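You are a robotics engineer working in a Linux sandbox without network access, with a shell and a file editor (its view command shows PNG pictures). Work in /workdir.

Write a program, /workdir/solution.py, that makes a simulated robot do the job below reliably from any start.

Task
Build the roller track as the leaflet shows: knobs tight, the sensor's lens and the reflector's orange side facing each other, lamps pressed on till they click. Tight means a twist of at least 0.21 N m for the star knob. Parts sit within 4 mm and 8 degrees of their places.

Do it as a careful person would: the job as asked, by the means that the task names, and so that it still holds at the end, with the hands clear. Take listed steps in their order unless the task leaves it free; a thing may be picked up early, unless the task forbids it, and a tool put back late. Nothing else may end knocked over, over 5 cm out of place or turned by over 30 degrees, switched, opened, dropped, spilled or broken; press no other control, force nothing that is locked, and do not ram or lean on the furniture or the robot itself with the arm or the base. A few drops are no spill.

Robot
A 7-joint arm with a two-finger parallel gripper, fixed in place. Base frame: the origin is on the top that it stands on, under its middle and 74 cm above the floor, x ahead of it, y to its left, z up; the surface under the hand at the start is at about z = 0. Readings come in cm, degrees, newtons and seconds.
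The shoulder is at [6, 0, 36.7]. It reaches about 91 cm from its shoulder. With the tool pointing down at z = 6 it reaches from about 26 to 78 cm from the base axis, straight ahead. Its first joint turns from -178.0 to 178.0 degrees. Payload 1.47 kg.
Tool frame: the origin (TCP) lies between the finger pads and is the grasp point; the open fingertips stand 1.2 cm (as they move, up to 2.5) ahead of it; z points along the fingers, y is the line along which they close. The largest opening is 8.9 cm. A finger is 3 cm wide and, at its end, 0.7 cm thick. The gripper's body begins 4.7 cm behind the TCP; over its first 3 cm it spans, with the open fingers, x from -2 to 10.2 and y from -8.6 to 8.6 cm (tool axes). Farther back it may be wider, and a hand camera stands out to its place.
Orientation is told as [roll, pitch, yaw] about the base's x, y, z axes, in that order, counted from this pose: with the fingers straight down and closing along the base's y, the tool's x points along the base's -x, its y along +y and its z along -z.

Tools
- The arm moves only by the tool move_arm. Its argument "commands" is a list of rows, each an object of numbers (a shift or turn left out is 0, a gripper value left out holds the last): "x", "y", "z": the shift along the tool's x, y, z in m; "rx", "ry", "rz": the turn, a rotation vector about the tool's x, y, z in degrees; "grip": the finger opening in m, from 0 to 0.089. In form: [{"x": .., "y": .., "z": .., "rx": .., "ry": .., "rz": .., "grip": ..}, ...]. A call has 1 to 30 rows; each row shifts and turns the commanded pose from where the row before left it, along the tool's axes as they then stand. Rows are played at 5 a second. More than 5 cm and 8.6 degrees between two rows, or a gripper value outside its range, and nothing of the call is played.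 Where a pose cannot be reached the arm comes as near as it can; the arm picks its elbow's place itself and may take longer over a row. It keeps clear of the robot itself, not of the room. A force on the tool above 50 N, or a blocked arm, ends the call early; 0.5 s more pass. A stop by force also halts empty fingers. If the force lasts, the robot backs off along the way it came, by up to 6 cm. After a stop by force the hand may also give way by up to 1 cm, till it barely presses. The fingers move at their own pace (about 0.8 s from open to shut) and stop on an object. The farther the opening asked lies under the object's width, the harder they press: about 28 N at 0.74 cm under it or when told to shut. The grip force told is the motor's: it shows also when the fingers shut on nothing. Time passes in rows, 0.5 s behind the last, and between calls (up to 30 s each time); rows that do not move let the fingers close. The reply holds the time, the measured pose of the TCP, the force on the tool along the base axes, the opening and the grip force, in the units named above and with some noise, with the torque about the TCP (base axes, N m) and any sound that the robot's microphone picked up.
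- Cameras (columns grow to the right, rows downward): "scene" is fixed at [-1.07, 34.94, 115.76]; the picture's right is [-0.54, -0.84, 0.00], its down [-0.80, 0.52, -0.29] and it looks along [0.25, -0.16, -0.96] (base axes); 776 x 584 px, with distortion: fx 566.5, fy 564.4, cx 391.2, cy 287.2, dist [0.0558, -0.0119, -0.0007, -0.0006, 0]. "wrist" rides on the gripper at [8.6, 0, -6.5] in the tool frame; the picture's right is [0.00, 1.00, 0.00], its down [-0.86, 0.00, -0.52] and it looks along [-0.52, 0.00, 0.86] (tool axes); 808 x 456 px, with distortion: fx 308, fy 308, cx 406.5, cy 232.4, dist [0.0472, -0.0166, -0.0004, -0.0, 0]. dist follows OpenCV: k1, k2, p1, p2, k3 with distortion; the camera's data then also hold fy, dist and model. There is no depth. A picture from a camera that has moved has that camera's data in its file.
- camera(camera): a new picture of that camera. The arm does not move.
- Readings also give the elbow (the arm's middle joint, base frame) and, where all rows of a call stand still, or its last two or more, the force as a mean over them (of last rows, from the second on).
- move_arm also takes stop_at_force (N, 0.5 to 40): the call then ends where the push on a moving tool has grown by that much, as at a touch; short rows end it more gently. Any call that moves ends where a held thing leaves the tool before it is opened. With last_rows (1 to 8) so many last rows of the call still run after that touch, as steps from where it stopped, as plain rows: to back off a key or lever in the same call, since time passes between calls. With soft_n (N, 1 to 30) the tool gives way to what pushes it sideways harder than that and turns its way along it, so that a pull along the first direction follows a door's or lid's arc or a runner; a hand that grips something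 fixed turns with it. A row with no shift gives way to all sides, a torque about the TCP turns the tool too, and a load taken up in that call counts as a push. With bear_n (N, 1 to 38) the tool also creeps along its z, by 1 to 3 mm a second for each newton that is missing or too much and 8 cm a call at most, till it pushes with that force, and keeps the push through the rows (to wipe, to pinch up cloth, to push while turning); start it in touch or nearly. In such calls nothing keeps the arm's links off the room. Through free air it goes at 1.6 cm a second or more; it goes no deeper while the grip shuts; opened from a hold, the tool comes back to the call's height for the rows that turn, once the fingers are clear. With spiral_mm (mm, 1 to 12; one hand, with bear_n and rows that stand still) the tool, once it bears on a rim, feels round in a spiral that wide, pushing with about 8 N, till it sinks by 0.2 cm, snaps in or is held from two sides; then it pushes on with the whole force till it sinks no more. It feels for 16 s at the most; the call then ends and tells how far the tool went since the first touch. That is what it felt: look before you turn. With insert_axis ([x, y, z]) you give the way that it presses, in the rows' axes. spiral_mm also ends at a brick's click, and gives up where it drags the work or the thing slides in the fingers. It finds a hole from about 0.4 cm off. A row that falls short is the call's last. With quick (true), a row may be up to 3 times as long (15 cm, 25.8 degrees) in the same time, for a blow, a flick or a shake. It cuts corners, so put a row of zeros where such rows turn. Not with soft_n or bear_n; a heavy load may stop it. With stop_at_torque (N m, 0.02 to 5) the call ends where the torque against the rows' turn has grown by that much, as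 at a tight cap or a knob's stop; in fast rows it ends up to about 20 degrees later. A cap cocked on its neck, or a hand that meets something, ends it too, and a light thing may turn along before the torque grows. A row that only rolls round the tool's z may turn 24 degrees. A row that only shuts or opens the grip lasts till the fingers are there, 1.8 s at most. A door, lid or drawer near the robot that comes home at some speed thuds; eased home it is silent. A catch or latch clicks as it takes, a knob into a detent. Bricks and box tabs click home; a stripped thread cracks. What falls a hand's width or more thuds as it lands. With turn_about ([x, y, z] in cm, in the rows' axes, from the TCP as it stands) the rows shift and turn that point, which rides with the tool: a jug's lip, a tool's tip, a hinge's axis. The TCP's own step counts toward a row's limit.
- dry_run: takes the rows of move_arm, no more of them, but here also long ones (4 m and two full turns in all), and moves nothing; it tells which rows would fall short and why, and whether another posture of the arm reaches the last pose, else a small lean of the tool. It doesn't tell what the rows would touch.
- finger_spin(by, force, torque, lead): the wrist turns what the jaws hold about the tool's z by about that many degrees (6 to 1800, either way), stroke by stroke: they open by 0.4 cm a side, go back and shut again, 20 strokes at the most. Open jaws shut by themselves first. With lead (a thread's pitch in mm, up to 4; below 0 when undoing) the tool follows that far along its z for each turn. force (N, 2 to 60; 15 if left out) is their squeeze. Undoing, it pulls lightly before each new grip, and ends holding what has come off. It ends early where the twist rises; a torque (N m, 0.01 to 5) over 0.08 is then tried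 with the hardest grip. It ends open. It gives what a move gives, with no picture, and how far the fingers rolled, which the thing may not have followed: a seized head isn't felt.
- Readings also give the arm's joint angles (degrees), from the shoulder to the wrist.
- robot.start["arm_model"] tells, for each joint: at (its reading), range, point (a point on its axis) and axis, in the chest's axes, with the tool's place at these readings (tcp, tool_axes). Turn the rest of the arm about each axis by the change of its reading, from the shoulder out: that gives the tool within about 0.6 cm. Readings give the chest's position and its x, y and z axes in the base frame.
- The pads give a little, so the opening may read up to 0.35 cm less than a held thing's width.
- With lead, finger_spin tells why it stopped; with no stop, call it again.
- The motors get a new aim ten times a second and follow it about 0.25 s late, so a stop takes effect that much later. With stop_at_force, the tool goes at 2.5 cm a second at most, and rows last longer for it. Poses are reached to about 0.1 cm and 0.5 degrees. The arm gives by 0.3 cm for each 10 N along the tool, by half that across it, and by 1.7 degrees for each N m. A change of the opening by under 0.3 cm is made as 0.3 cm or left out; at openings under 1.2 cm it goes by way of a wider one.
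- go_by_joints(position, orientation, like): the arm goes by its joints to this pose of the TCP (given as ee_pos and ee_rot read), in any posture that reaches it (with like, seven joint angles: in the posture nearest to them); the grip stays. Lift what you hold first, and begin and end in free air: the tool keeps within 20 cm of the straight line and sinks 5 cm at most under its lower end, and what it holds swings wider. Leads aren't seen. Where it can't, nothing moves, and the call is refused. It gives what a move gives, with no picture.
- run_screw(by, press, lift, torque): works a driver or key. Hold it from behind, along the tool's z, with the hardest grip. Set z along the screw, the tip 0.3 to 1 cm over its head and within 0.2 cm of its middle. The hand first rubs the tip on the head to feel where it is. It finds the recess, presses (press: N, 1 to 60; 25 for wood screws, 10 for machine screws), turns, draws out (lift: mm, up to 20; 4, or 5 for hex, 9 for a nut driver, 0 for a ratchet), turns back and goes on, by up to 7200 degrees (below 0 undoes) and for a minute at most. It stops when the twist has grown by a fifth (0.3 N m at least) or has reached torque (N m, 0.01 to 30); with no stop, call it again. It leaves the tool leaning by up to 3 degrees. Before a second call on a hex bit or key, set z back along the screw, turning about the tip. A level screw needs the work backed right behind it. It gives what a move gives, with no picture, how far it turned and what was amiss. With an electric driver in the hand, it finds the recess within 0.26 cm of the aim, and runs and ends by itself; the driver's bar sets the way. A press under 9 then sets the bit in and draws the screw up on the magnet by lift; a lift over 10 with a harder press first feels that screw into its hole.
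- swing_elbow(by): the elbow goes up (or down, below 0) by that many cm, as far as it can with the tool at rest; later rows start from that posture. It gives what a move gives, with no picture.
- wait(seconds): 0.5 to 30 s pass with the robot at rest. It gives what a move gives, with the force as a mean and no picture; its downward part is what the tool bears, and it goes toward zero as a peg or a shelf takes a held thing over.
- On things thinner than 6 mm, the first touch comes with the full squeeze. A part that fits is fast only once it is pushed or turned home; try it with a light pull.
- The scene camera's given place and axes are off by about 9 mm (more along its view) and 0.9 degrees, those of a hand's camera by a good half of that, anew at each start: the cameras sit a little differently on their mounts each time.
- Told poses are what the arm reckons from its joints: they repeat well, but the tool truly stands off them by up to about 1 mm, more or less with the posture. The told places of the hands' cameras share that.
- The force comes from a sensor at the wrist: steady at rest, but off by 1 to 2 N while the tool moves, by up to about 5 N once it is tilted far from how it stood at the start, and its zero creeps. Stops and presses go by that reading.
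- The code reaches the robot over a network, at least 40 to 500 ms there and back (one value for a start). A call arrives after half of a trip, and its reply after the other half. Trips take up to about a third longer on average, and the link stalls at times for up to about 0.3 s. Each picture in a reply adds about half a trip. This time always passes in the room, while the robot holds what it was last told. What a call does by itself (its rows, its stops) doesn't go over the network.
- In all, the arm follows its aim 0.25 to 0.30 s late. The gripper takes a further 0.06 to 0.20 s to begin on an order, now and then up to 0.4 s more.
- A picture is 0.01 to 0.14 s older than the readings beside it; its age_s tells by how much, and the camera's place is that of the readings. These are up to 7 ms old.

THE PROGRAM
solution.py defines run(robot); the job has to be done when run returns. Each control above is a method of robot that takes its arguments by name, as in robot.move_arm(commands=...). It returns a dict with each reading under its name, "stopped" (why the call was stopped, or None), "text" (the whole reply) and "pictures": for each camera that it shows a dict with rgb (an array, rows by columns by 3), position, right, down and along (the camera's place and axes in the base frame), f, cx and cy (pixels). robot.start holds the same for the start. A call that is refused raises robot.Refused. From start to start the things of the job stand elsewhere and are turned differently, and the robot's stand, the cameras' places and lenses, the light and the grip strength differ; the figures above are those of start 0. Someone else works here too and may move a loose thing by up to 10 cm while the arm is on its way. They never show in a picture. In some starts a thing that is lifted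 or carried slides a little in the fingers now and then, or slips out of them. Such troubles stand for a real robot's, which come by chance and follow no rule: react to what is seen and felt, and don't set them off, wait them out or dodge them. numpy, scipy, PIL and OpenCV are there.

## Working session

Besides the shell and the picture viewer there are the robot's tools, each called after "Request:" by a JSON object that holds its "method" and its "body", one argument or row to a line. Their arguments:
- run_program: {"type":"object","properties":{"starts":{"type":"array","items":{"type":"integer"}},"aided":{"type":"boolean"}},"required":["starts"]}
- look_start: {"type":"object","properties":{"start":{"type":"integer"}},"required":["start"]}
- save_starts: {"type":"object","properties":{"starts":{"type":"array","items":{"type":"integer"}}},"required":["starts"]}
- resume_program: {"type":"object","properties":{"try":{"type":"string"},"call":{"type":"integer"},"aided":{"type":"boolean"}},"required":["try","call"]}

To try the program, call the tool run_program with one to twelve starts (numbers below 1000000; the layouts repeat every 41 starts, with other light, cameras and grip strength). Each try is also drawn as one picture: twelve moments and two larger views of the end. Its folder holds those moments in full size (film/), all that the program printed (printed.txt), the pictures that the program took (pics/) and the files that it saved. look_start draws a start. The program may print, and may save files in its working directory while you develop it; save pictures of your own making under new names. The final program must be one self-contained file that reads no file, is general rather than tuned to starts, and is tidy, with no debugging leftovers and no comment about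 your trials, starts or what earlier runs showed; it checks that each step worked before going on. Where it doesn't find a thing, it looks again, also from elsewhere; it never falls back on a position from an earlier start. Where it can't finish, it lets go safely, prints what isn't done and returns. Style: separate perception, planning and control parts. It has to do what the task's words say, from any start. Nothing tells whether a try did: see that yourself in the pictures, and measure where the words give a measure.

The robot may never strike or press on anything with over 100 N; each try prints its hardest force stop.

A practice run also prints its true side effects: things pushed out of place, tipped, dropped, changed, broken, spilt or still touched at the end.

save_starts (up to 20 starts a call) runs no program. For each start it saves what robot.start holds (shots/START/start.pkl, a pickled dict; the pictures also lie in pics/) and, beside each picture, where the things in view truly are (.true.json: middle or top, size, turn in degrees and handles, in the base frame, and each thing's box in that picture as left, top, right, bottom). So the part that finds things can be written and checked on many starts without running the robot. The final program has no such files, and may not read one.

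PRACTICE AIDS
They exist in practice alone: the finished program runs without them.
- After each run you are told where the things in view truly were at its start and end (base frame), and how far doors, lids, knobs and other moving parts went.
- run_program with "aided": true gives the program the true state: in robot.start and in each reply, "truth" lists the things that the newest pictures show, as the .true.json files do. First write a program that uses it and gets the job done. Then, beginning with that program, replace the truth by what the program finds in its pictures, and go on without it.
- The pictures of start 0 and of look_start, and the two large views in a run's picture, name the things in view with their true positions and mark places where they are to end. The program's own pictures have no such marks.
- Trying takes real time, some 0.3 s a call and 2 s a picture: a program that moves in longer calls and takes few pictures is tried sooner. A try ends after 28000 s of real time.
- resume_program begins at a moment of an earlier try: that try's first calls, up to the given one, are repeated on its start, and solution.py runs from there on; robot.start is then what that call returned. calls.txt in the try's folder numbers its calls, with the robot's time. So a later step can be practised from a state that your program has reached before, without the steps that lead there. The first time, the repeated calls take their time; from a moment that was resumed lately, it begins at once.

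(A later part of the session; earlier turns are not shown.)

```bash
cd /workdir && cat src/i_grips.py
```

```text
# ======================================================================================
# Planning: grips, and the stations where parts are taken and left
# ======================================================================================

Grip = collections.namedtuple('Grip', 'tool point width cost')
Station = collections.namedtuple('Station', 'cost place tool opening empty loaded empty_joints loaded_joints')
Move = collections.namedtuple('Move', 'part grip pick drop step')
Prod = collections.namedtuple('Prod', 'tool cost run_up longest on_top')
Shove = collections.namedtuple('Shove', 'part pick place on_top')

HOVER = 9.0
LEAST_GAP, AMPLE_GAP = 0.05, 0.45
SLIGHT_TILTS, ALL_TILTS = (0, -12, 12, -25, 25, -40, 40), range(-180, 180, 10)
# Where on the pads the pinched point may lie (the tool's x and z), and the cost of that.
PAD_SPOTS = [(0, 1.0, 0), (0, 1.75, 0.3), (-0.8, 1.4, 0.5), (0.8, 1.4, 0.5), (-0.8, 1.75, 1.5), (0.8, 1.75, 1.5),
             (-1.2, 2.15, 3.5), (1.2, 2.15, 3.5)]
PALM_CORNERS = np.array([(x, y, z) for y in (-1, 1) for x, y, z in
                         ((10.9, 1.4 * y, -6.3), (10.9, 1.4 * y, -10), (2.8, 5.2 * y, -4.7), (-2, 5.2 * y, -4.7))])


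def pinches(kind):
    """Where a part can be pinched: point, closing line, way of the fingers, width and cost."""
    if kind in (STEEL_ROLLER, BRAKE_ROLLER):
        return [((0, 0, at), X, Y, 2.5, 0) for at in (0, -2, 2, -4, 4, -5.5, 5.5, -6.5, 6.5)]
    if kind is END_STOP:
        return ([((0, at, height), X, -Z, 0.4, cost) for at in (0, -2.5, 2.5) for height, cost in ((0.5, 0), (2.2, 1))]
                + [((-0.03, at, 0), Z, X, 7.0, 4) for at in (0, -3, 3)])
    if kind is RAIL:
        return ([((2.1, at, height), X, -Z, 0.3, cost) for at in (0, -3, 3, -5.5, 5.5, -8, 8, -11, 11)
                 for height, cost in ((1.4, 0), (1.8, 1.5))] + [((-0.3, at, 0.15), Z, X, 0.3, 4) for at in (0, -5.5, 5.5)])
    if kind is KNOB:
        return [((0, 0, 3.25), X, -Z, 3.0, 0), ((0, 0, 1.1), X, -Z, 1.62, 1.5), ((0, 0, 1.93), Z, X, 3.87, 4)]
    if kind in (SENSOR, REFLECTOR):
        return [(((kind.middle @ line) * line + 6.5 * Z), line, -Z, kind.size @ line, cost)
                for line, cost in ((Y, 0), (X, 0.5))] + [((0, 0, 3.2), line, -Z, 0.96, 3) for line in (X, Y)]
    return [((0, 0, 2.2), X, -Z, 3.7, 0)]


@functools.lru_cache(maxsize=None)
def grips(kind):
    """All ways to hold a kind of part. A rail is best held off its middle, where the camera sees a hole."""
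    found = []
    for (point, line, way, width, cost), side, tilt, (x, z, spot_cost) in itertools.product(
            pinches(kind), (1, -1), SLIGHT_TILTS if kind.bar else ALL_TILTS, PAD_SPOTS):
        if kind.round and not kind.bar and (tilt if line is Z else side < 0):
            continue
        axes = np.c_[np.cross(side * line, way), side * line, way] @ spin(1, tilt)
        tool = pose(point - axes @ (x, 0, z), axes)
        hand = np.r_[finger_skin(round(width + 0.15, 1), 0.5), PALM_SKIN]
        if kind.shape.distance(apply(tool, hand), 0.5).min() > 0:
            lever = (kind.middle - point) @ axes[:, 0] + (5.5 if kind is RAIL else 0)
            found.append(Grip(tool, np.array(point, float), width, cost + spot_cost + (lever / 2.8) ** 2 * bool(kind.bar)))
    return found


@functools.lru_cache(maxsize=None)
def hand_corners(width):
    """A few points of the hand, opened to go about a width, for a first quick test of the room."""
    opening = round(max(width + 0.75, 1.4), 1)
    return np.r_[finger_shapes(opening)[:6].skin(1.7)[0], PALM_CORNERS]


@functools.lru_cache(maxsize=None)
def upper_hand(width):
    """Points of the knuckles and the palm, which the arm keeps well off its own pedestal."""
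    return np.r_[finger_shapes(round(width + 1.8, 1))[6:].skin(1.2)[0], PALM_SKIN]


def track_before(kind):
    """What will have been fitted by the time that the last part of a kind is due."""
    last = max(i for i, step in enumerate(STEPS) if step.kind is kind)
    return union([step.kind.shape.at(step.place) for step in STEPS[:last]])


def suits(grip, step):
    """Whether a grip can do a step's fixing: turning and pressing need the tool on the part's axis."""
    if step.fixing == 'laid':
        return True
    return np.hypot(*grip.tool[:2, 3]) < 0.05 and (step.fixing == 'clicked' or grip.tool[2, 3] > 4.8)


def ways_out(kind, place, room):
    """Ways to lift a part clear, as lists of motions: straight up, else first a little up and aside."""
    points = apply(place, kind.points)
    slack = min(room.gaps(points).min(), 0) - 0.12
    up = [pose(height * Z) for height in np.arange(0.3, HOVER, 0.5)]
    if room.swept(up, points).min() > slack:
        return [[np.eye(4), pose(HOVER * Z)]]
    hub, extent, chance = pose(apply(place, kind.middle)), kind.size.max(), np.random.default_rng(0)
    sidesteps = np.c_[chance.normal(0, 1, (4000, 2)) * chance.choice((1.5, 4, 0.4 * extent), (4000, 1)),
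                      chance.choice((0, 0, 8, 30), 4000) * chance.normal(0, 1, 4000), chance.choice((0.4, 1, 1.7, 2.4), 4000)]
    sidesteps = sidesteps[np.argsort(length(sidesteps * (1, 1, extent / 110, 1)))]
    found = []
    for batch in np.split(sidesteps, 40):
        ends = np.array([hub @ flat_pose(*sidestep) @ inverse(hub) for sidestep in batch])
        for height in (0, 2, 4, 1, 3, 5, 7):
            ends = ends[room.swept(pose(height * Z) @ ends, points, 0.5) > 0.3] if len(ends) else ends
        for end in ends:
            way = [np.eye(4), pose(end[2, 3] * Z), end, shifted(end, HOVER * Z)]
            poses = [step @ inverse(hub) for step in along([motion @ hub for motion in way], 0.4)]
            if all(apart(end @ hub, other[2] @ hub)[0] > 1.5 for other in found) and room.swept(poses, points, 0.5).min() > slack:
                found.append(way)
        if len(found) >= 5:
            break
    return found[:5]


def fingertips(axes):
    """Points of the shut fingers' ends, turned to some axes, and the middle of the lowest ones' underside."""
    tips = finger_skin(0.0, 0.5) @ axes.T
    lowest = tips[:, 2].min()
    return tips[tips[:, 2] < lowest + 2.5], np.r_[tips[tips[:, 2] < lowest + 0.6, :2].mean(0), lowest]


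def prods_from_behind(part, way):
    """Ways to hold the shut fingers just behind a part that is to be pushed in a direction."""
    solid = part.solid()
    foot, top = solid.bounds[0][:, 2].min(), solid.bounds[1][:, 2].max()
    reach = ((part.middle() - apply(part.pose, part.kind.points)) @ way).max()
    backs = np.arange(reach + 4, max(reach - 4, 0), -0.2)
    for yaw, tilt, roll in itertools.product(range(0, 360, 45), (0, -20, 20, -40, 40), (0, -20, 20)):
        axes = pointing(heading(way) + yaw, tilt, roll)
        tips, end = fingertips(axes)
        for raised, aside in itertools.product((0, 1), (0,) if yaw % 90 else (0, -0.7, 0.7, -1.4, 1.4)):
            origin = np.r_[part.middle()[:2], min(top - 0.9, foot + 2.4) if raised else foot + 0.4]
            origin += aside * np.cross(Z, way) - end
            gaps = solid.distance(origin - backs[:, None, None] * way + tips, 0.7).min(1)
            start, contact = backs[np.argmax(gaps < 0.5)] + 0.2, backs[np.argmax(gaps < -0.12)]
            if gaps.min() < -0.12 and start - contact < 2.5:
                cost = 2 * raised + abs(aside) + (0.5, 4, 0, 4)[yaw // 45 % 4] + (tilt / 22) ** 2 + (roll / 20) ** 2
                yield Prod(pose(origin - start * way, axes), cost, start - contact, np.inf, False)


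def prods_from_above(part, way):
    """Ways to set the shut fingertips on a lying part, to drag it along or to roll it by a short stroke."""
    kind, solid, heights = part.kind, part.solid(), np.arange(14, 0, -0.1)
    rolls = kind.round and abs(part.pose[:3, 2] @ way) < 0.7
    spots = (0, -5, 5) if kind.bar else () if abs(part.pose[2, 2]) > 0.5 else (0,) if kind.round else (2.2, 0)
    yaws, tilts, backs = ((0, 180), (0,), (1.1, 0.3)) if rolls else ((0, 90, 180, 270), (0, -15, 15), (0,))
    for yaw, tilt, roll, at, back in itertools.product(yaws, tilts, (0, -10, 10, -20, 20, -30, 30), spots, backs):
        axes = pointing(heading(way) + yaw, tilt, roll)
        tips, end = fingertips(axes)
        origin = (part.middle() + at * part.pose[:3, kind.size.argmax()] - back * way - end) * (1, 1, 0)
        gaps = solid.distance(origin + heights[:, None, None] * Z + tips, 0.7).min(1)
        cost = 1.5 + abs(at - spots[0]) / 4 + yaw % 180 / 90 + (tilt / 20) ** 2 + (roll / 20) ** 2 + rolls * (1.1 - back)
        yield Prod(pose(origin + heights[np.argmax(gaps < 0.5)] * Z, axes), cost, 0.5 + 3 * rolls,
                   2 * (back + 1.1) if rolls else np.inf, True)


class Site:
    """One end of a move: the poses that the part may have there, and the room about them."""

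    def __init__(self, kind, places, costs, obstacles, failures, ways=None, lean=62):
        self.kind, self.room, self.failures, self.lean = kind, Room(obstacles), failures, lean
        self.places = (np.array(places)[:, None] @ kind.alike).reshape(-1, 4, 4)
        self.costs = np.repeat(costs, len(kind.alike))
        self.ways = [[np.eye(4), pose(HOVER * Z)]] if ways is None else ways

    def prospects(self, grip):
        """A lower bound on the cost of each pose with a grip; endless where the hand would meet the bench."""
        tools = self.places @ grip.tool
        lean, roll = np.degrees([np.arccos(np.clip(-tools[:, 2, 2], -1, 1)), np.arcsin(np.clip(tools[:, 2, 1], -1, 1))])
        tips = [(x, y * (grip.width / 2 + 0.65), hand_tip(grip.width)) for x in (-1.55, 1.55) for y in (-1, 1)]
        above = [(tools[:, 2, :3] @ np.transpose(points)).min(1) + tools[:, 2, 3] for points in (tips, PALM_CORNERS)]
        costs = self.costs + (lean / 22) ** 2 + (roll / 20) ** 2 + 0.5 * (1 - (tools[:, :2, 0] * unit(tools[:, :2, 3])).sum(1))
        return np.where((lean < self.lean) & (above[0] > 0.1) & (above[1] > 0.8), costs + self.shunned(tools), np.inf)

    def shunned(self, tools):
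        """The added cost of poses like those at which something has failed; the fingers may have changed sides."""
        costs = 0.0
        for failure in self.failures:
            agree = (tools[..., :3, :3] * failure[:3, :3]).sum(-2)
            costs += 5 * ramp(length(tools[..., :3, 3] - failure[:3, 3]), 4.5, 1.0) * (np.abs(agree).min(-1) > 0.96)
        return costs

    def best_station(self, grip, bound=np.inf, near=None):
        prospects, best = self.prospects(grip), None
        order = np.argsort(prospects)[:70]
        order = order[prospects[order] + 1.0 < bound]
        if len(order):
            order = order[self.room.swept(self.places[order] @ grip.tool, hand_corners(grip.width), 0.5) > LEAST_GAP]
        for i in order:
            if not prospects[i] + 1.0 < bound:
                break
            station = self.station(self.places[i], grip, prospects[i], bound, near)
            if station:
                best, bound = station, station.cost
        return best

    def any_station(self):
        """Some place and way to take the part here, or None."""
        options = sorted(grips(self.kind), key=lambda grip: grip.cost + self.prospects(grip).min()) if self.ways else []
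        return next(filter(None, map(self.best_station, options)), None)

    def station(self, place, grip, cost, bound=np.inf, near=None):
        tool = place @ grip.tool
        if self.room.hand_gap([tool], grip.width) < LEAST_GAP:
            return None
        cost += 8 * ramp(PEDESTAL.distance(apply(tool, upper_hand(grip.width)), 3.0).min(), 2.2, -0.5)
        options = [(joints, effort / 3) for joints, effort in easy_postures(tool, near) if cost + effort / 3 < bound]
        if not options:
            return None
        gap, opening, empty = self.empty_way(place, tool, grip.width)
        ways = ([motion @ tool for motion in way] for way in self.ways if gap > LEAST_GAP)
        loaded = next((way for way in ways if self.room.hand_gap(along(way), grip.width) > LEAST_GAP), None)
        cost += (max(AMPLE_GAP - gap, 0) / 0.17) ** 2
        for joints, effort in options:
            if loaded and cost + effort < bound:
                passed = [slide(joints, way[1:]) for way in (empty, loaded)]
                if all(postures_ is not None and self.room.limb_gaps(postures_).min() > 1 for postures_ in passed):
                    return Station(cost + effort, place, tool, opening, empty, loaded, passed[0][-1], passed[1][-1])
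        return None

    def empty_way(self, place, tool, width):
        """The roomiest way for the open hand away from a part: its least gap, the opening and the poses."""
        room, back = Room(self.room.obstacles + self.kind.shape.at(place)), -tool[:3, 2]
        ways = [[back * HOVER]] if back[2] > 0.999 else [[back * HOVER], [Z * HOVER], [back * 3.5, back * 3.5 + Z * 7]]
        best = (-np.inf, None, None)
        for opening in sorted({max(width + spare, 1.4) for spare in (1.8, 1.2, 0.75)}, reverse=True) if width else [0.0]:
            there = min(room.hand_gap([tool], opening), AMPLE_GAP)
            for way in ways:
                if there > max(best[0], LEAST_GAP) + 0.02:
                    path = [tool] + [shifted(tool, by) for by in way]
                    if room.hand_gap(path[-1:], opening) < 0.95:
                        path.append(shifted(path[-1], 5 * Z))
                    gap = min(room.hand_gap(along(path), opening), AMPLE_GAP)
                    best = (gap, opening, path) if gap > best[0] else best
        return best


class Planner:
    """Chooses the next move toward a step: the fitting itself, a regrip on the bench, or making room."""

    def __init__(self, scene):
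        self.scene = scene
        self.failures = []

    def source(self, part, *without, extra=None):
        obstacles = self.scene.obstacles(part, *without)
        obstacles = obstacles if extra is None else obstacles + extra
        return Site(part.kind, [part.pose], [0.0], obstacles, self.failures, ways_out(part.kind, part.pose, Room(obstacles)))

    def destination(self, part, step, *without):
        return Site(step.kind, [self.scene.frame @ step.place], [0.0], self.scene.obstacles(part, *without), self.failures,
                    lean=step.lean)

    def racking(self, part):
        """A site for the end stop: its slot in the rack, upright or else leaning, for which a grip by its edges will do."""
        rack, obstacles = self.scene.rack, self.scene.obstacles(part)
        leaning = [rack @ pose((RACK_STOP, 0, RACK_TOP - 0.45), spin(2, turn)) @ pose((-0.08, 0, 0), spin(1, 30)) @ pose(3.5 * Z)
                   for turn in (0, 180)]
        places = np.array(rack_places(END_STOP, rack) + leaning)
        free = (Room(obstacles).swept(places, END_STOP.points) > -0.1) & (length(places[:, :3, 3] - part.middle()) > 1.5)
        return Site(END_STOP, places, np.where(free, 0.0, np.inf), obstacles, self.failures)

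    def can_be_righted(self, kind, place, obstacles):
        """Whether the hand can easily lean over the top end of a part that lies on its side, and take it."""
        site = Site(kind, [place], [0.0], obstacles, self.failures)
        tool = pose(apply(place, kind.middle) + 1.5 * Z, pointing(heading(-place[:3, 2]), 45))
        leaning = (grip for grip in grips(kind) if 35 < angle_between(grip.tool[:3, 2], -Z) < 55 and grip.cost < 2)
        return (site.room.swept([tool], PALM_SKIN, 3.0)[0] > 2.5 and posture(tool)[1] < 5
                and any(site.best_station(grip, 11) for grip in leaning))

    def parking(self, part, rests):
        """A site on the bare bench, in easy reach and well away from other things."""
        kind, frame = part.kind, self.scene.frame
        if kind is END_STOP:
            return self.racking(part)
        obstacles, plot = self.scene.obstacles(part), Plot(frame, *BENCH)
        cells = plot.cells[::2, ::2]
        taken = (obstacles + TRACK.at(frame)).distance(apply(frame, cells[:, :, None] + np.outer((0.5, 7.0), Z)), 0.8) < 0.7
        free = np.minimum(ndimage.distance_transform_edt(~taken.any(2)), 2 * (BENCH - np.abs(cells[..., :2])).min(2) - 3)
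        turns = np.array([turned(2, yaw) @ rest for rest in rests
                          for yaw in range(0, 360, 360 if kind.round and abs(rest[2, 2]) > 0.9 else 30)])
        places = np.repeat(turns[None], cells[::3, ::3, 0].size, 0)
        places[..., :3, 3] += cells[::3, ::3].reshape(-1, 1, 3)
        places = places.reshape(-1, 4, 4)
        points = places[:, None, :3, 3] + kind.points[::len(kind.points) // 24] @ np.swapaxes(places[:, :3, :3], 1, 2)
        free = ndimage.map_coordinates(free, np.moveaxis(points[..., :2] + BENCH, -1, 0), order=1).min(1)
        places = frame @ places
        costs = ((length(places[:, :2, 3]) - 48) / 11) ** 2 + length(places[:, :3, 3] - part.middle()) / 25
        costs = np.where(free > 2.5, costs + (np.maximum(9 - free, 0) / 2.5) ** 2, np.inf)
        best = np.argsort(costs)[:600]
        if not kind.bar and abs(rests[0][2, 2]) < 0.1:
            best = itertools.islice((i for i in best if self.can_be_righted(kind, places[i], obstacles)), 40)
        best = list(itertools.islice(best, 10 if len(turns) == 1 else 70))
        return Site(kind, places[best], costs[best] - costs[best].min(initial=99), obstacles, self.failures)

    def transfer(self, part, source, target, step=None):
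        """The cheapest move of a part between two sites, or None."""
        options = [(grip, source.prospects(grip).min()) for grip in grips(part.kind) if step is None or suits(grip, step)]
        options = [(grip, here, target.prospects(grip).min()) for grip, here in options if here < np.inf and source.ways]
        best, bound = None, np.inf
        for grip, here, there in sorted(options, key=lambda option: option[0].cost + option[1] + option[2]):
            if not grip.cost + here + there + 2.0 < bound:
                break
            pick = source.best_station(grip, bound - grip.cost - there)
            drop = pick and target.best_station(grip, bound - grip.cost - pick.cost)
            if drop:
                best, bound = Move(part, grip, pick, drop, step), grip.cost + pick.cost + drop.cost
        if best and abs(best.pick.loaded_joints[4] - best.drop.loaded_joints[4]) > 100:
            alike = source.best_station(best.grip, best.pick.cost + 3, best.drop.loaded_joints)
            best = best._replace(pick=alike or best.pick)
        return best

    def put_aside(self, part, source=None):
        """A move of a part to the bare bench: upright if it can be, else on its side, else as it is.

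        A rail that lies on its wall is stood on its edge, from where it tips upright.
        """
        source, rests = source or self.source(part), part.kind.rests
        choices = [rests[:1]] if part.kind.bar else [rests[:1], rests[1:-1], rests[-1:]]
        if part.kind is RAIL:
            choices.append([RAIL.resting(spin(1, 45))])
        return next(filter(None, (self.transfer(part, source, self.parking(part, choice)) for choice in choices)), None)

    def next_move(self, step):
        scene, goal = self.scene, apply(self.scene.frame, step.place[:3, 3])
        parts = sorted(scene.loose(step.kind), key=lambda part: length(part.middle() - goal) - 10 * part.score
                       - 100 * (not step.kind.bar and part.pose[2, 2] > 0.9))
        sources = {}
        for part in parts:
            sources[part] = self.source(part)
            move = self.transfer(part, sources[part], self.destination(part, step), step)
            if move:
                return move
        moves = itertools.chain((self.put_aside(part, sources[part]) for part in parts),
                                (self.make_room(part) for part in parts))
        return next(filter(None, moves), None)

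    def make_room(self, part):
        """A move toward a part that cannot be picked: a neighbour is taken away, or the part is pushed."""
        points = apply(part.pose, part.kind.points)
        gaps = {other: other.solid().distance(points, 12.0).min() for other in self.scene.loose()
                if other is not part and other.kind is not END_STOP}
        near = sorted((other for other in gaps if gaps[other] < 11), key=gaps.get)
        hemmed = near and self.source(part, *near).any_station()
        decisive = (other for other in near if hemmed and self.source(part, other).any_station())
        untouched = (other for other in near if not other.handled)
        moves = itertools.chain(map(self.put_aside, decisive), map(self.shove, [part]), map(self.put_aside, untouched))
        return next(filter(None, moves), None)

    def shove(self, part):
        """A push with the shut fingers to where a part can be picked, else to where it has most room; or None."""
        kind, obstacles = part.kind, self.scene.obstacles(part)
        room, points = Room(obstacles), apply(part.pose, kind.points)
        slack = min(room.gaps(points).min(), 0) - 0.45
        lengthwise = heading(part.pose[:3, kind.size.argmax()])
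        options = []
        for turn in (0, -8, 8, 90, 172, 180, 188, 270) if kind.bar else range(0, 360, 30):
            way = spin(2, lengthwise + turn) @ X
            gaps = room.swept([pose(far * way) for far in np.arange(0.5, 10.1, 0.5)], points)
            free = 0.5 * np.append(gaps > slack, False).argmin()
            prods = [*prods_from_behind(part, way), *prods_from_above(part, way)] if free >= 1.5 else []
            prods = sorted((prod for prod in prods if room.hand_gap([prod.tool], 0.0) > LEAST_GAP), key=lambda prod: prod.cost)
            for far in {min(far, free) for far in (3, 6, 10)}:
                pushes = filter(None, (self.push(part, obstacles, way, far, prod) for prod in prods))
                move = min(itertools.islice(pushes, 4), key=lambda push: push.pick.cost, default=None)
                if move:
                    spare = obstacles.distance(apply(move.place, kind.points[::5]) + 4 * Z, 6.0).mean()
                    remote = max(abs(length(move.place[:2, 3]) - 48) - 15, 0)
                    options.append((move.pick.cost / 4 + far / 10 + remote / 4 - spare, move))
        moves = [move for _, move in sorted(options, key=lambda option: option[0])]
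        return next((move for move in moves[:10] if self.source(Part(kind, move.place, 0), part).any_station()),
                    moves[0] if moves else None)

    def push(self, part, obstacles, way, far, prod):
        """The shove that moves a part so far with the fingers held in a given way, if the hand can make it."""
        end = pose(min(far + prod.run_up, prod.longest) * way)
        back = shifted(end, 0.8 * (Z if prod.on_top else -way))
        site = Site(part.kind, [part.pose], [0.0], obstacles, self.failures, [[np.eye(4), end, back, shifted(back, HOVER * Z)]])
        grip = Grip(inverse(part.pose) @ prod.tool, None, 0.0, prod.cost)
        station = site.station(part.pose, grip, prod.cost + site.shunned(prod.tool))
        return station and Shove(part, station, shifted(part.pose, far * way), prod.on_top)

    def in_the_way(self, part):
        """Whether the growing track would cover a loose part or shut it in."""
        track, points = track_before(part.kind).at(self.scene.frame), apply(part.pose, part.kind.points)
        local = np.abs(apply(inverse(self.scene.frame), points)[:, :2])
        if (local < (9.0, 20.5)).all(1).mean() > 0.2 or TRACK.at(self.scene.frame).distance(points).min() < 0.3:
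            return True
        return (local < (19.0, 26.0)).all(1).any() and not self.source(part, *self.scene.loose(), extra=track).any_station()

    def clearing_move(self, step):
        """A move that frees the frame of a loose part, if one is needed and can be made; at best it does the step."""
        for part in self.scene.loose():
            if not part.clear and self.in_the_way(part):
                source = self.source(part)
                fitting = part.kind is step.kind and self.transfer(part, source, self.destination(part, step), step)
                move = fitting or self.put_aside(part, source) or self.make_room(part)
                if move:
                    return move
            part.clear = True
        return None

    def regrip(self, part, step):
        """A move that takes a part where it sits in the track, to fix it there."""
        site = Site(part.kind, [part.pose], [0.0], self.scene.obstacles(part), self.failures, [[np.eye(4)] * 2], step.lean)
        return self.transfer(part, site, site, step)

    def set_down(self, part, grip):
        """A move that puts a held part on the bare bench, or None. The grip may be a little off the known ones."""
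        known = min(grips(part.kind), key=lambda other: np.dot(apart(other.tool, grip.tool), (1, 0.1)))
        sites = (self.parking(part, [rest]) for rest in part.kind.rests)
        drop = next(filter(None, (site.best_station(grip) or site.best_station(known) for site in sites)), None)
        return drop and Move(part, grip, None, drop, None)
```

```bash
cd /workdir && cat src/f_scene.py src/h_routes.py
```

```text
# ======================================================================================
# Perception: what is known to be where
# ======================================================================================

RESTING, PERCHED = stiffness_of((1, 1, 0.06), (1, 1, 10)), stiffness_of((0.5, 0.5, 0.6), 3)


class Part:
    def __init__(self, kind, place, score):
        self.kind, self.pose, self.score = kind, place, score
        self.step = None
        self.front_known = kind.mark is None
        self.verified = self.trusted = self.clear = self.handled = False

    def solid(self):
        return self.kind.shape.at(self.pose)

    def middle(self):
        return apply(self.pose, self.kind.middle)


def facing(kind, place, views, former=None):
    """The pose turned about the stem so that the mark is where the views show it, else as it was; and whether that is known."""
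    front = (kind.paints == kind.mark) & (kind.normals[:, 0] > 0.9)
    options = [place @ turned(2, turn) for turn in range(0, 360, 90 if kind is SENSOR else 180)]
    votes = np.zeros(len(options))
    for (i, option), view in itertools.product(enumerate(options), views):
        points = apply(option, kind.points[front])
        weight, marked = view.testimony(points, kind.mark)
        plain = view.likeness(kind.shape.paint[1], view.project(points))
        votes[i] += np.mean(weight * ramp(unit(view.eye - points) @ option[:3, 0], 0.1, 0.5) * (0.65 * marked - 0.35 * plain))
    second, first = np.sort(votes)[-2:]
    if first - second < 0.15 and former is not None:
        return min(options, key=lambda option: apart(option, former)[1]), True
    return options[votes.argmax()], first - second > 0.15


def misfit(step, place, frame):
    """How far (cm, degrees) a part's pose is from its place in the track."""
    kind, goal = step.kind, frame @ step.place
    far = length(apply(place, kind.middle) - apply(goal, kind.middle))
    if kind.round:
        turn = angle_between(place[:3, 2], goal[:3, 2])
        return far, min(turn, 180 - turn) if kind.bar else turn
    return far, min(apart(place, goal @ turn)[1] for turn in kind.alike)


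def sits(step, place, frame):
    far, turn = misfit(step, place, frame)
    return far < 0.35 and turn < 6


def near_or_far(fits):
    """Of a fit close to what was expected and one that looked farther: the first, unless the second is plainly better."""
    near, far = fits
    return near if near[1] > far[1] - 0.05 else far


def recorded(records, kind, place, reach):
    """How many of some records, each a kind and a spot, are about a part with this pose."""
    return sum(other is kind and length(spot - apply(place, kind.middle)) < reach for other, spot in records)


class Scene:
    """The frame, the furniture and the parts, as the pictures have shown them.

    Blanks record where a closer look found nothing. Doubts record where one view did not bear a part out;
    a part that is then found there again is trusted.
    """

    def __init__(self, frame):
        self.frame = frame
        self.backdrop = self.furniture = FRAME.at(frame) + PEDESTAL
        self.rack = None
        self.parts = []
        self.blanks, self.doubts = [], []

    def solid(self, *without):
        return union([self.furniture] + [part.solid() for part in self.parts if part not in without])

    def obstacles(self, *without):
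        return self.solid(*without) + WALL.at(self.frame)

    def loose(self, kind=None):
        return [part for part in self.parts if part.step is None and kind in (None, part.kind)]

    def fitted(self, step):
        return next((part for part in self.parts if part.step is step), None)

    def missing(self, kind):
        return kind.count - sum(part.kind is kind for part in self.parts)

    def prepare(self, views, *without):
        fitted = [part.solid() for part in self.parts if part.step and part not in without]
        for view in views:
            view.learn_backdrop(union([self.backdrop] + fitted))

    def find_furniture(self, views):
        self.backdrop = union([FRAME.at(self.frame), PEDESTAL, LEAFLET.at(find_leaflet(self.frame, views))])
        self.prepare(views)
        plot = Plot(self.frame, *(BENCH - 2))
        wood = plot.evidence(views, WOOD, 1.0)
        laden = ndimage.grey_closing(np.maximum(wood, plot.evidence(views, ORANGE, 1.8)), 9)
        rack = find_holder(RACK, 18, 9.45, laden, plot, views, self.backdrop, END_STOP)
        self.rack = rack if self.rack is None or apart(rack, self.rack)[0] > 3 else self.rack
        wood *= RACK.at(self.rack).distance(plot.points(0.5)) > 2
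        board = find_holder(BOARD, 15, 5.5, wood, plot, views, self.backdrop)
        self.furniture = union([self.backdrop, RACK.at(self.rack), BOARD.at(board)])

    def search(self, views, forgotten, spot=None, guesses=resting_guesses):
        """Drops some parts, then looks for all that are missing: closely about a spot, or on the whole bench."""
        self.parts = [part for part in self.parts if part not in forgotten]
        self.prepare(views)
        plot = Plot(self.frame, *(BENCH - 2)) if spot is None else Plot(pose(spot * (1, 1, 0)), 30, 30)
        closely = spot is not None or guesses is tumbled_guesses

        def former(kind, place):
            middle = apply(place, kind.middle)
            return [old for old in forgotten if old.kind is kind and length(old.middle() - middle) < 0.6]

        def merit(kind, place, score, known):
            """What a find is worth. One at a spot that was found blank needs strong evidence, unless it keeps coming up."""
            blanks, familiar = recorded(self.blanks, kind, place, 3), any(old.verified for old in former(kind, place))
            if closely:
                score = min(score, DOUBTFUL + 1.6 * (novelty(kind, place, views, known) - 0.04))
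            least = DOUBTFUL if blanks > 1 or familiar else SURE if blanks else 0.42 if closely else DOUBTFUL
            return score * (score > least)

        for kind in filter(self.missing, KINDS):
            hints = [part.pose for part in forgotten if part.kind is kind] + rack_places(kind, self.rack)
            hints += [self.frame @ step.place for step in STEPS if step.kind is kind]
            for place, score in find_parts(kind, self.missing(kind), plot, views, self.solid(), hints, guesses, merit):
                part = Part(kind, place, score)
                if not part.front_known:
                    self.make_out(part, views, next((old.pose for old in former(kind, place) if old.front_known), None))
                close = spot is not None and length(part.middle() - spot) < 15
                plain = kind.mark is None or (part.front_known and part.pose[2, 2] > 0.99)
                part.verified = close or (plain and part.score > SURE)
                part.trusted = recorded(self.doubts, kind, part.pose, 0.4) > 0
                self.parts.append(part)

    def find_anew(self, parts, views, spot):
        """Looks for some parts about a spot, at rest or else tumbled anyhow; tells whether they were found."""
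        former = list(self.parts)
        if parts:
            self.search(views, parts, spot)
        unsure = [part for part in self.parts if part not in former and part.score < SURE]
        if unsure or any(self.missing(part.kind) for part in parts):
            self.search(views, unsure, spot, tumbled_guesses)
        return not any(self.missing(part.kind) for part in parts)

    def displaced(self, views):
        """The fitted parts that close and clear views do not show in their places; a tight knob stays where it is."""
        found = []
        for part in (part for part in self.parts if part.step and part.step.fixing != 'screwed'):
            good = [view for view in views if length(view.eye - part.middle()) < 31 and self.exposure(part, view) > 0.65]
            if len(good) > 2:
                self.prepare(good, part)
                if part.kind.mark is not None:
                    part.pose = facing(part.kind, part.pose, good, part.pose)[0]
                (_, there), (place, nearby) = (judged(part.kind, part.pose, good, self.solid(part), stiffness, (4, 3, 2))
                                               for stiffness in (stiffness_of(0.05, 0.3), loose(part.kind, part.pose)))
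                moved = there < 0.6 * nearby and not sits(part.step, place, self.frame)
                if nearby < 0.28 or moved or not sits(part.step, part.pose, self.frame):
                    found.append(part)
        return found

    def make_out(self, part, views, former):
        """Settles which way a newly found part faces."""
        place, part.front_known = facing(part.kind, part.pose, views, former)
        part.pose = judged(part.kind, place, nearest_views(views, part.middle(), 5), self.solid(part), RESTING, (3, 2, 2))[0]

    def exposure(self, part, view):
        """The share of a part's near side that a view can show."""
        points = apply(part.pose, part.kind.points)
        points = points[((view.eye - points) * (part.kind.normals @ part.pose[:3, :3].T)).sum(1) > 0][::2]
        depth = (self.solid(part) + view.fingers()).cast(view.eye, unit(points - view.eye))[0]
        return np.mean(view.shows(view.project(points)) & (depth > length(points - view.eye) - 0.3))

    def refitted(self, part, view):
        """A resting part's pose and score by one close view."""
        return near_or_far(judged(part.kind, part.pose, [view], self.solid(part), RESTING, reaches)
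                           for reaches in ((4, 3, 2, 2), (12, 8, 5, 3, 2, 2)))

    def as_left(self, part, view):
        """The pose and score of a part that was just let go; a rail may have stayed perched on a stud."""
        resting = self.refitted(part, view)
        if part.kind is not RAIL:
            return resting
        return near_or_far((resting, judged(RAIL, resting[0], [view], self.solid(part), PERCHED, (8, 5, 3, 2, 2))))

    def strays(self, view, target):
        """The loose parts about a target that a view does not show where they were."""
        near = [part for part in self.loose() if part is not target and not part.trusted
                and part.solid().distance(target.middle()[None], 20)[0] < 16 and self.exposure(part, view) > 0.6]
        return [part for part in near if self.refitted(part, view)[1] < 0.2]

    def held_pose(self, part, grip, view):
        """Where a view shows the part in the fingers: the tool's pose in the part's axes, and a score.

        The end stop is seen edge on: only its slide along its length is measured, and a swing if that is plain to see.
        """
        start, axes = view.tool @ inverse(grip.tool), view.tool[:3, :3]
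        shift, turn, swing = ((0.6, 0.01, 0.01), 0.2, 0.4) if part.kind is END_STOP else ((0.6, 0.04, 0.4), 0.7, 8)
        place, score = near_or_far(
            fit(part.kind.shape, start, [view], self.solid(part), stiffness_of(shift, (turn, about_y, turn), axes), reaches,
                4.0, grip.point) for about_y, reaches in ((swing, (5, 3, 2, 2)), (8, (28, 18, 12, 8, 5, 3, 2, 2))))
        return inverse(place) @ view.tool, score

    def frame_in(self, view, spot, start, *hiding):
        """The frame's pose as a view has it about a spot. It differs from the known one by the arm's own error."""
        others = union([PEDESTAL, *hiding] + [part.solid() for part in self.parts if part.step])
        place, score = near_or_far(fit(FRAME, start, [view], others, stiffness_of((0.2, 0.2, 0.08), (0.1, 0.1, 0.15)), reaches,
                                       4.0, apply(inverse(self.frame), spot)) for reaches in ((5, 3, 2, 2), (12, 8, 5, 3, 2, 2)))
        return place if score > 0.2 else start

    def register(self, view, spot, *hiding):
        """Takes the arm's own error out of a view of a spot near the frame."""
        if (np.abs(apply(inverse(self.frame), spot)[:2]) < (22, 30)).all():
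            view.slack = difference(view.pose, self.frame @ inverse(self.frame_in(view, spot, self.frame, *hiding)) @ view.pose)
            view.update()


# ======================================================================================
# Planning: free room, and routes through it
# ======================================================================================

PALM_SKIN = PALM.skin(1.6)[0]
NO_POINTS = np.zeros((0, 3))
OPEN_HEIGHT = 34.0


@functools.lru_cache(maxsize=None)
def finger_skin(opening, spacing):
    fingers = finger_shapes(opening)
    pads = np.abs(fingers.centre[:, 2] - hand_tip(opening)) < 3
    return np.r_[fingers[pads].skin(spacing)[0], fingers[~pads].skin(2 * spacing)[0]]


def along(path, shift=0.8):
    """All poses on the straight ways from each pose of a path to the next."""
    return path[:1] + [step for before, after in zip(path, path[1:]) for step in between(before, after, shift)]


class Room:
    """The free room between the table and the obstacles on it."""

    def __init__(self, obstacles):
        self.obstacles = obstacles

    def gaps(self, points, limit=2.0):
        return np.minimum(self.obstacles.distance(points, limit), points[..., 2] + 0.25)

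    def swept(self, poses, points, limit=2.0):
        """For each pose, the least gap left by points that ride on it."""
        poses = np.array(poses)
        return self.gaps(poses[:, None, :3, 3] + points @ np.swapaxes(poses[:, :3, :3], 1, 2), limit).min(1)

    def hand_gap(self, poses, opening):
        """The least gap of the fingers; the palm has to keep farther off."""
        gap = self.swept(poses, finger_skin(round(opening, 1), 0.5), 1.0).min()
        return gap if gap < 0 else min(gap, self.swept(poses[::2] + poses[-1:], PALM_SKIN).min() - 0.7)

    def limb_gaps(self, joints):
        elbow, wrist = limbs(joints)[:2]
        balls = [wrist + share * (elbow - wrist) for share in np.linspace(0, 1, 6)] + [carried(joints, -25 * Z[None])[:, 0]]
        return self.gaps(np.stack(balls, 1), 12.0).min(1) - 6.5

    def leeway(self, joints, opening, load):
        """For each posture: the least gap to the things about, and to the arm itself."""
        own = np.minimum(trunk_gap(joints), trunk_gap(joints, load, 1.0) if len(load) else np.inf)
        points = carried(joints, np.r_[finger_skin(round(opening, 1), 1.2), PALM_SKIN[::3], load])
        return np.minimum(self.gaps(points, 3.0).min(1), self.limb_gaps(joints)), own

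    def way_into_the_open(self, tool, opening, load):
        """Poses that lead the hand up and out to where it has room on all sides, pointing down; none if it is shut in."""
        out, points = unit(tool[:3, 3] * (1, 1, 0)), np.r_[finger_skin(round(opening, 1), 1.2), PALM_SKIN, load]
        free = pose(45 * out + OPEN_HEIGHT * Z, aligning(tool[:3, 2], -Z) @ tool[:3, :3])
        least = min(self.swept([tool], points)[0] - 0.2, 1.0)
        ways = ([shifted(tool, by + max(24 - tool[2, 3], 2) * Z), free] for by in (0, -6 * out, 6 * out, -12 * out))
        return next((way for way in ways if self.swept(along([tool] + way), points).min() > least), [])

    def route(self, start, goal, opening, load=NO_POINTS, shunned=()):
        """Postures that lead from start to goal on straight joint lines, as low as is safe; None if none are found."""
        ends = np.array([start, goal])
        end_gaps, end_own = self.leeway(ends, opening, load)

        def free(joints):
            """Near its ends a route may be tighter than elsewhere. A laden arm keeps off singular postures."""
            gaps, own = self.leeway(joints, opening, load)
            away = length(limbs(joints)[2][:, None] - limbs(ends)[2])
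            turned_away = np.abs(joints[:, None] - ends).max(2)
            good = ((gaps >= np.minimum(2.5, (end_gaps - 0.4 + 0.15 * away).min(1)))
                    & (own >= np.minimum(3.5, (end_own - 0.4 + 0.02 * turned_away).min(1))))
            fine = possible(joints) & (nimbleness(joints) > 0.1 if len(load) else True)
            for other in shunned:
                fine &= np.abs(joints - other).max(1) > 15
            return good & (fine | (turned_away.min(1) < 15))

        def passable(a, b):
            line = np.linspace(a, b, int(np.abs(a - b).max() / 2) + 2)
            return free(line[::-5]).all() and free(line).all()

        if passable(start, goal):
            return [goal]
        above = waypoints(start, goal)
        route = shortest_route(np.r_[ends, above[possible(above) & free(above)]], passable)
        detour = None if route else grown_route(start, goal, passable, np.random.default_rng(len(shunned)))
        return shortest_route(np.array([start, goal] + detour[1:-1]), passable) if detour else route


def shortest_route(nodes, passable):
    """The cheapest chain of postures from the first of some to the second, or None."""
    lengths, checked = leg_lengths(nodes), functools.lru_cache(None)(lambda i, j: passable(nodes[i], nodes[j]))
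    while True:
        before, path = dijkstra(lengths, indices=0, return_predecessors=True)[1], [1]
        while path[0] > 0:
            path.insert(0, before[path[0]])
        if path[0] < 0:
            return None
        blocked = next((leg for leg in zip(path, path[1:]) if not checked(*sorted(leg))), None)
        if blocked is None:
            return list(nodes[path[1:]])
        lengths[blocked] = lengths[blocked[::-1]] = np.inf


def grown_route(start, goal, passable, chance):
    """A chain of postures found by growing a tree from each end toward random postures, or None."""
    trees = ([[start]], [[goal]])
    for i in range(3000):
        side = i % 2
        aim = start + chance.random(7) * (goal - start) + chance.normal(0, 20 + i / 80, 7)
        chain = min(trees[side], key=lambda chain: length(chain[-1] - aim))
        new = chain[-1] + unit(aim - chain[-1]) * chance.uniform(10, 50)
        tcp = limbs(new)[2]
        if possible(new) and tcp[2] < 60 and tcp[0] > -25 and passable(chain[-1], new):
            trees[side].append(chain + [new])
            other = min(trees[1 - side], key=lambda chain: length(chain[-1] - new))
            if passable(new, other[-1]):
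                return (chain + [new] + other[::-1])[::-1 if side else 1]
    return None


def leg_lengths(nodes):
    """The cost of going from each posture to each other: the tool's way, the joints' turn and a stop."""
    tcp, middle = limbs(nodes)[2], limbs((nodes[:, None] + nodes) / 2)[2]
    way = length(middle - tcp)
    return way + way.T + np.abs(nodes[:, None] - nodes).max(2) / 8 + 6


def waypoints(start, goal):
    """Postures above the ends of a route, drawn in or let out, and between them."""
    found = []
    for joints, height, pull in itertools.product((start, goal), (14, 20, 27, 36), (0, 0.6)):
        tool = tool_at(joints)
        out = tool[:3, 3] * (1, 1, 0)
        near = posture(shifted(tool, Z * max(3, height - tool[2, 3]) + pull * (44 * unit(out) - out)), joints)[0]
        found.append(joints if near is None else near)
    found = np.array(found)
    return np.r_[found, (found[:8] + found[8:]) / 2]


def hops(start, goal, bend):
    """Splits a joint line so that no hop bends off the straight way by more than bend cm, or twice as many degrees."""
    first, middle, last = (tool_at(joints) for joints in (start, (start + goal) / 2, goal))
    far, turn = apart(middle, nudged(first, difference(first, last) / 2))
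    if far < bend and turn < 2 * bend and np.abs(goal - start).max() < 150:
        return [goal]
    return hops(start, (start + goal) / 2, bend) + hops((start + goal) / 2, goal, bend)


def survey_postures(frame, turn=0):
    """Postures from which the hand's camera sees the whole bench; toward the mast the hand stays back and looks round."""
    found = []
    for azimuth, far in zip((100, 80, 60, 42, 22, 8, -10, -28, -45, -62, -80, -100), itertools.cycle((False, True))):
        yaw = heading(frame[:3, 0]) + azimuth + turn
        tools = (pose(spin(2, yaw - back) @ X * (56 if far else 40) + 38 * Z, pointing(yaw, 28 if far else 16))
                 for back in range(0, 70, 5))
        found += itertools.islice((joints for joints, effort in map(posture, tools) if effort < 1.3), 1)
    return found


def calibration_postures(frame):
    """Postures over the frame that differ by a roll of the last joint alone."""
    spot = apply(frame, (4, 0, 25))
    joints = posture(pose(spot, pointing(heading(spot - SHOULDER))))[0]
    return [np.r_[joints[:6], roll] for roll in (-135, -45, 45, 135)]


def viewing_postures(spot, seat, room, start, turn=0):
    """Postures from which the hand's camera sees a spot from above and from all sides that it can."""
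    outward, found = heading(spot - SHOULDER) + turn, []
    sides = [[(outward + side + more, tilt) for more, tilt in ((0, 0), (-25, 0), (25, 0), (0, 12))] for side in (-80, 0, 80)]
    above = [(outward + more, tilt) for tilt in (31, 18) for more in (0, -50, 50)]
    behind = [(outward + more, tilt) for tilt in (58, 48) for more in (0, -30, 30)]
    for choices in [above, *sides, behind]:
        for distance, (yaw, tilt) in itertools.product((25, 32, 40), choices):
            axes = pointing(yaw, tilt)
            tool = pose(spot - axes @ (seat[:3, 3] + seat[:3, 2] * distance), axes)
            if room.swept([tool], np.r_[finger_skin(WIDE, 1.2), PALM_SKIN], 4.0)[0] > 3.5:
                joints, effort = posture(tool, found[-1] if found else start)
                if effort < 7 and joints[3] < (154 if abs(joints[4]) > 120 else 160) and room.limb_gaps(joints[None])[0] > 3:
                    found.append(joints)
                    break
    return found
```

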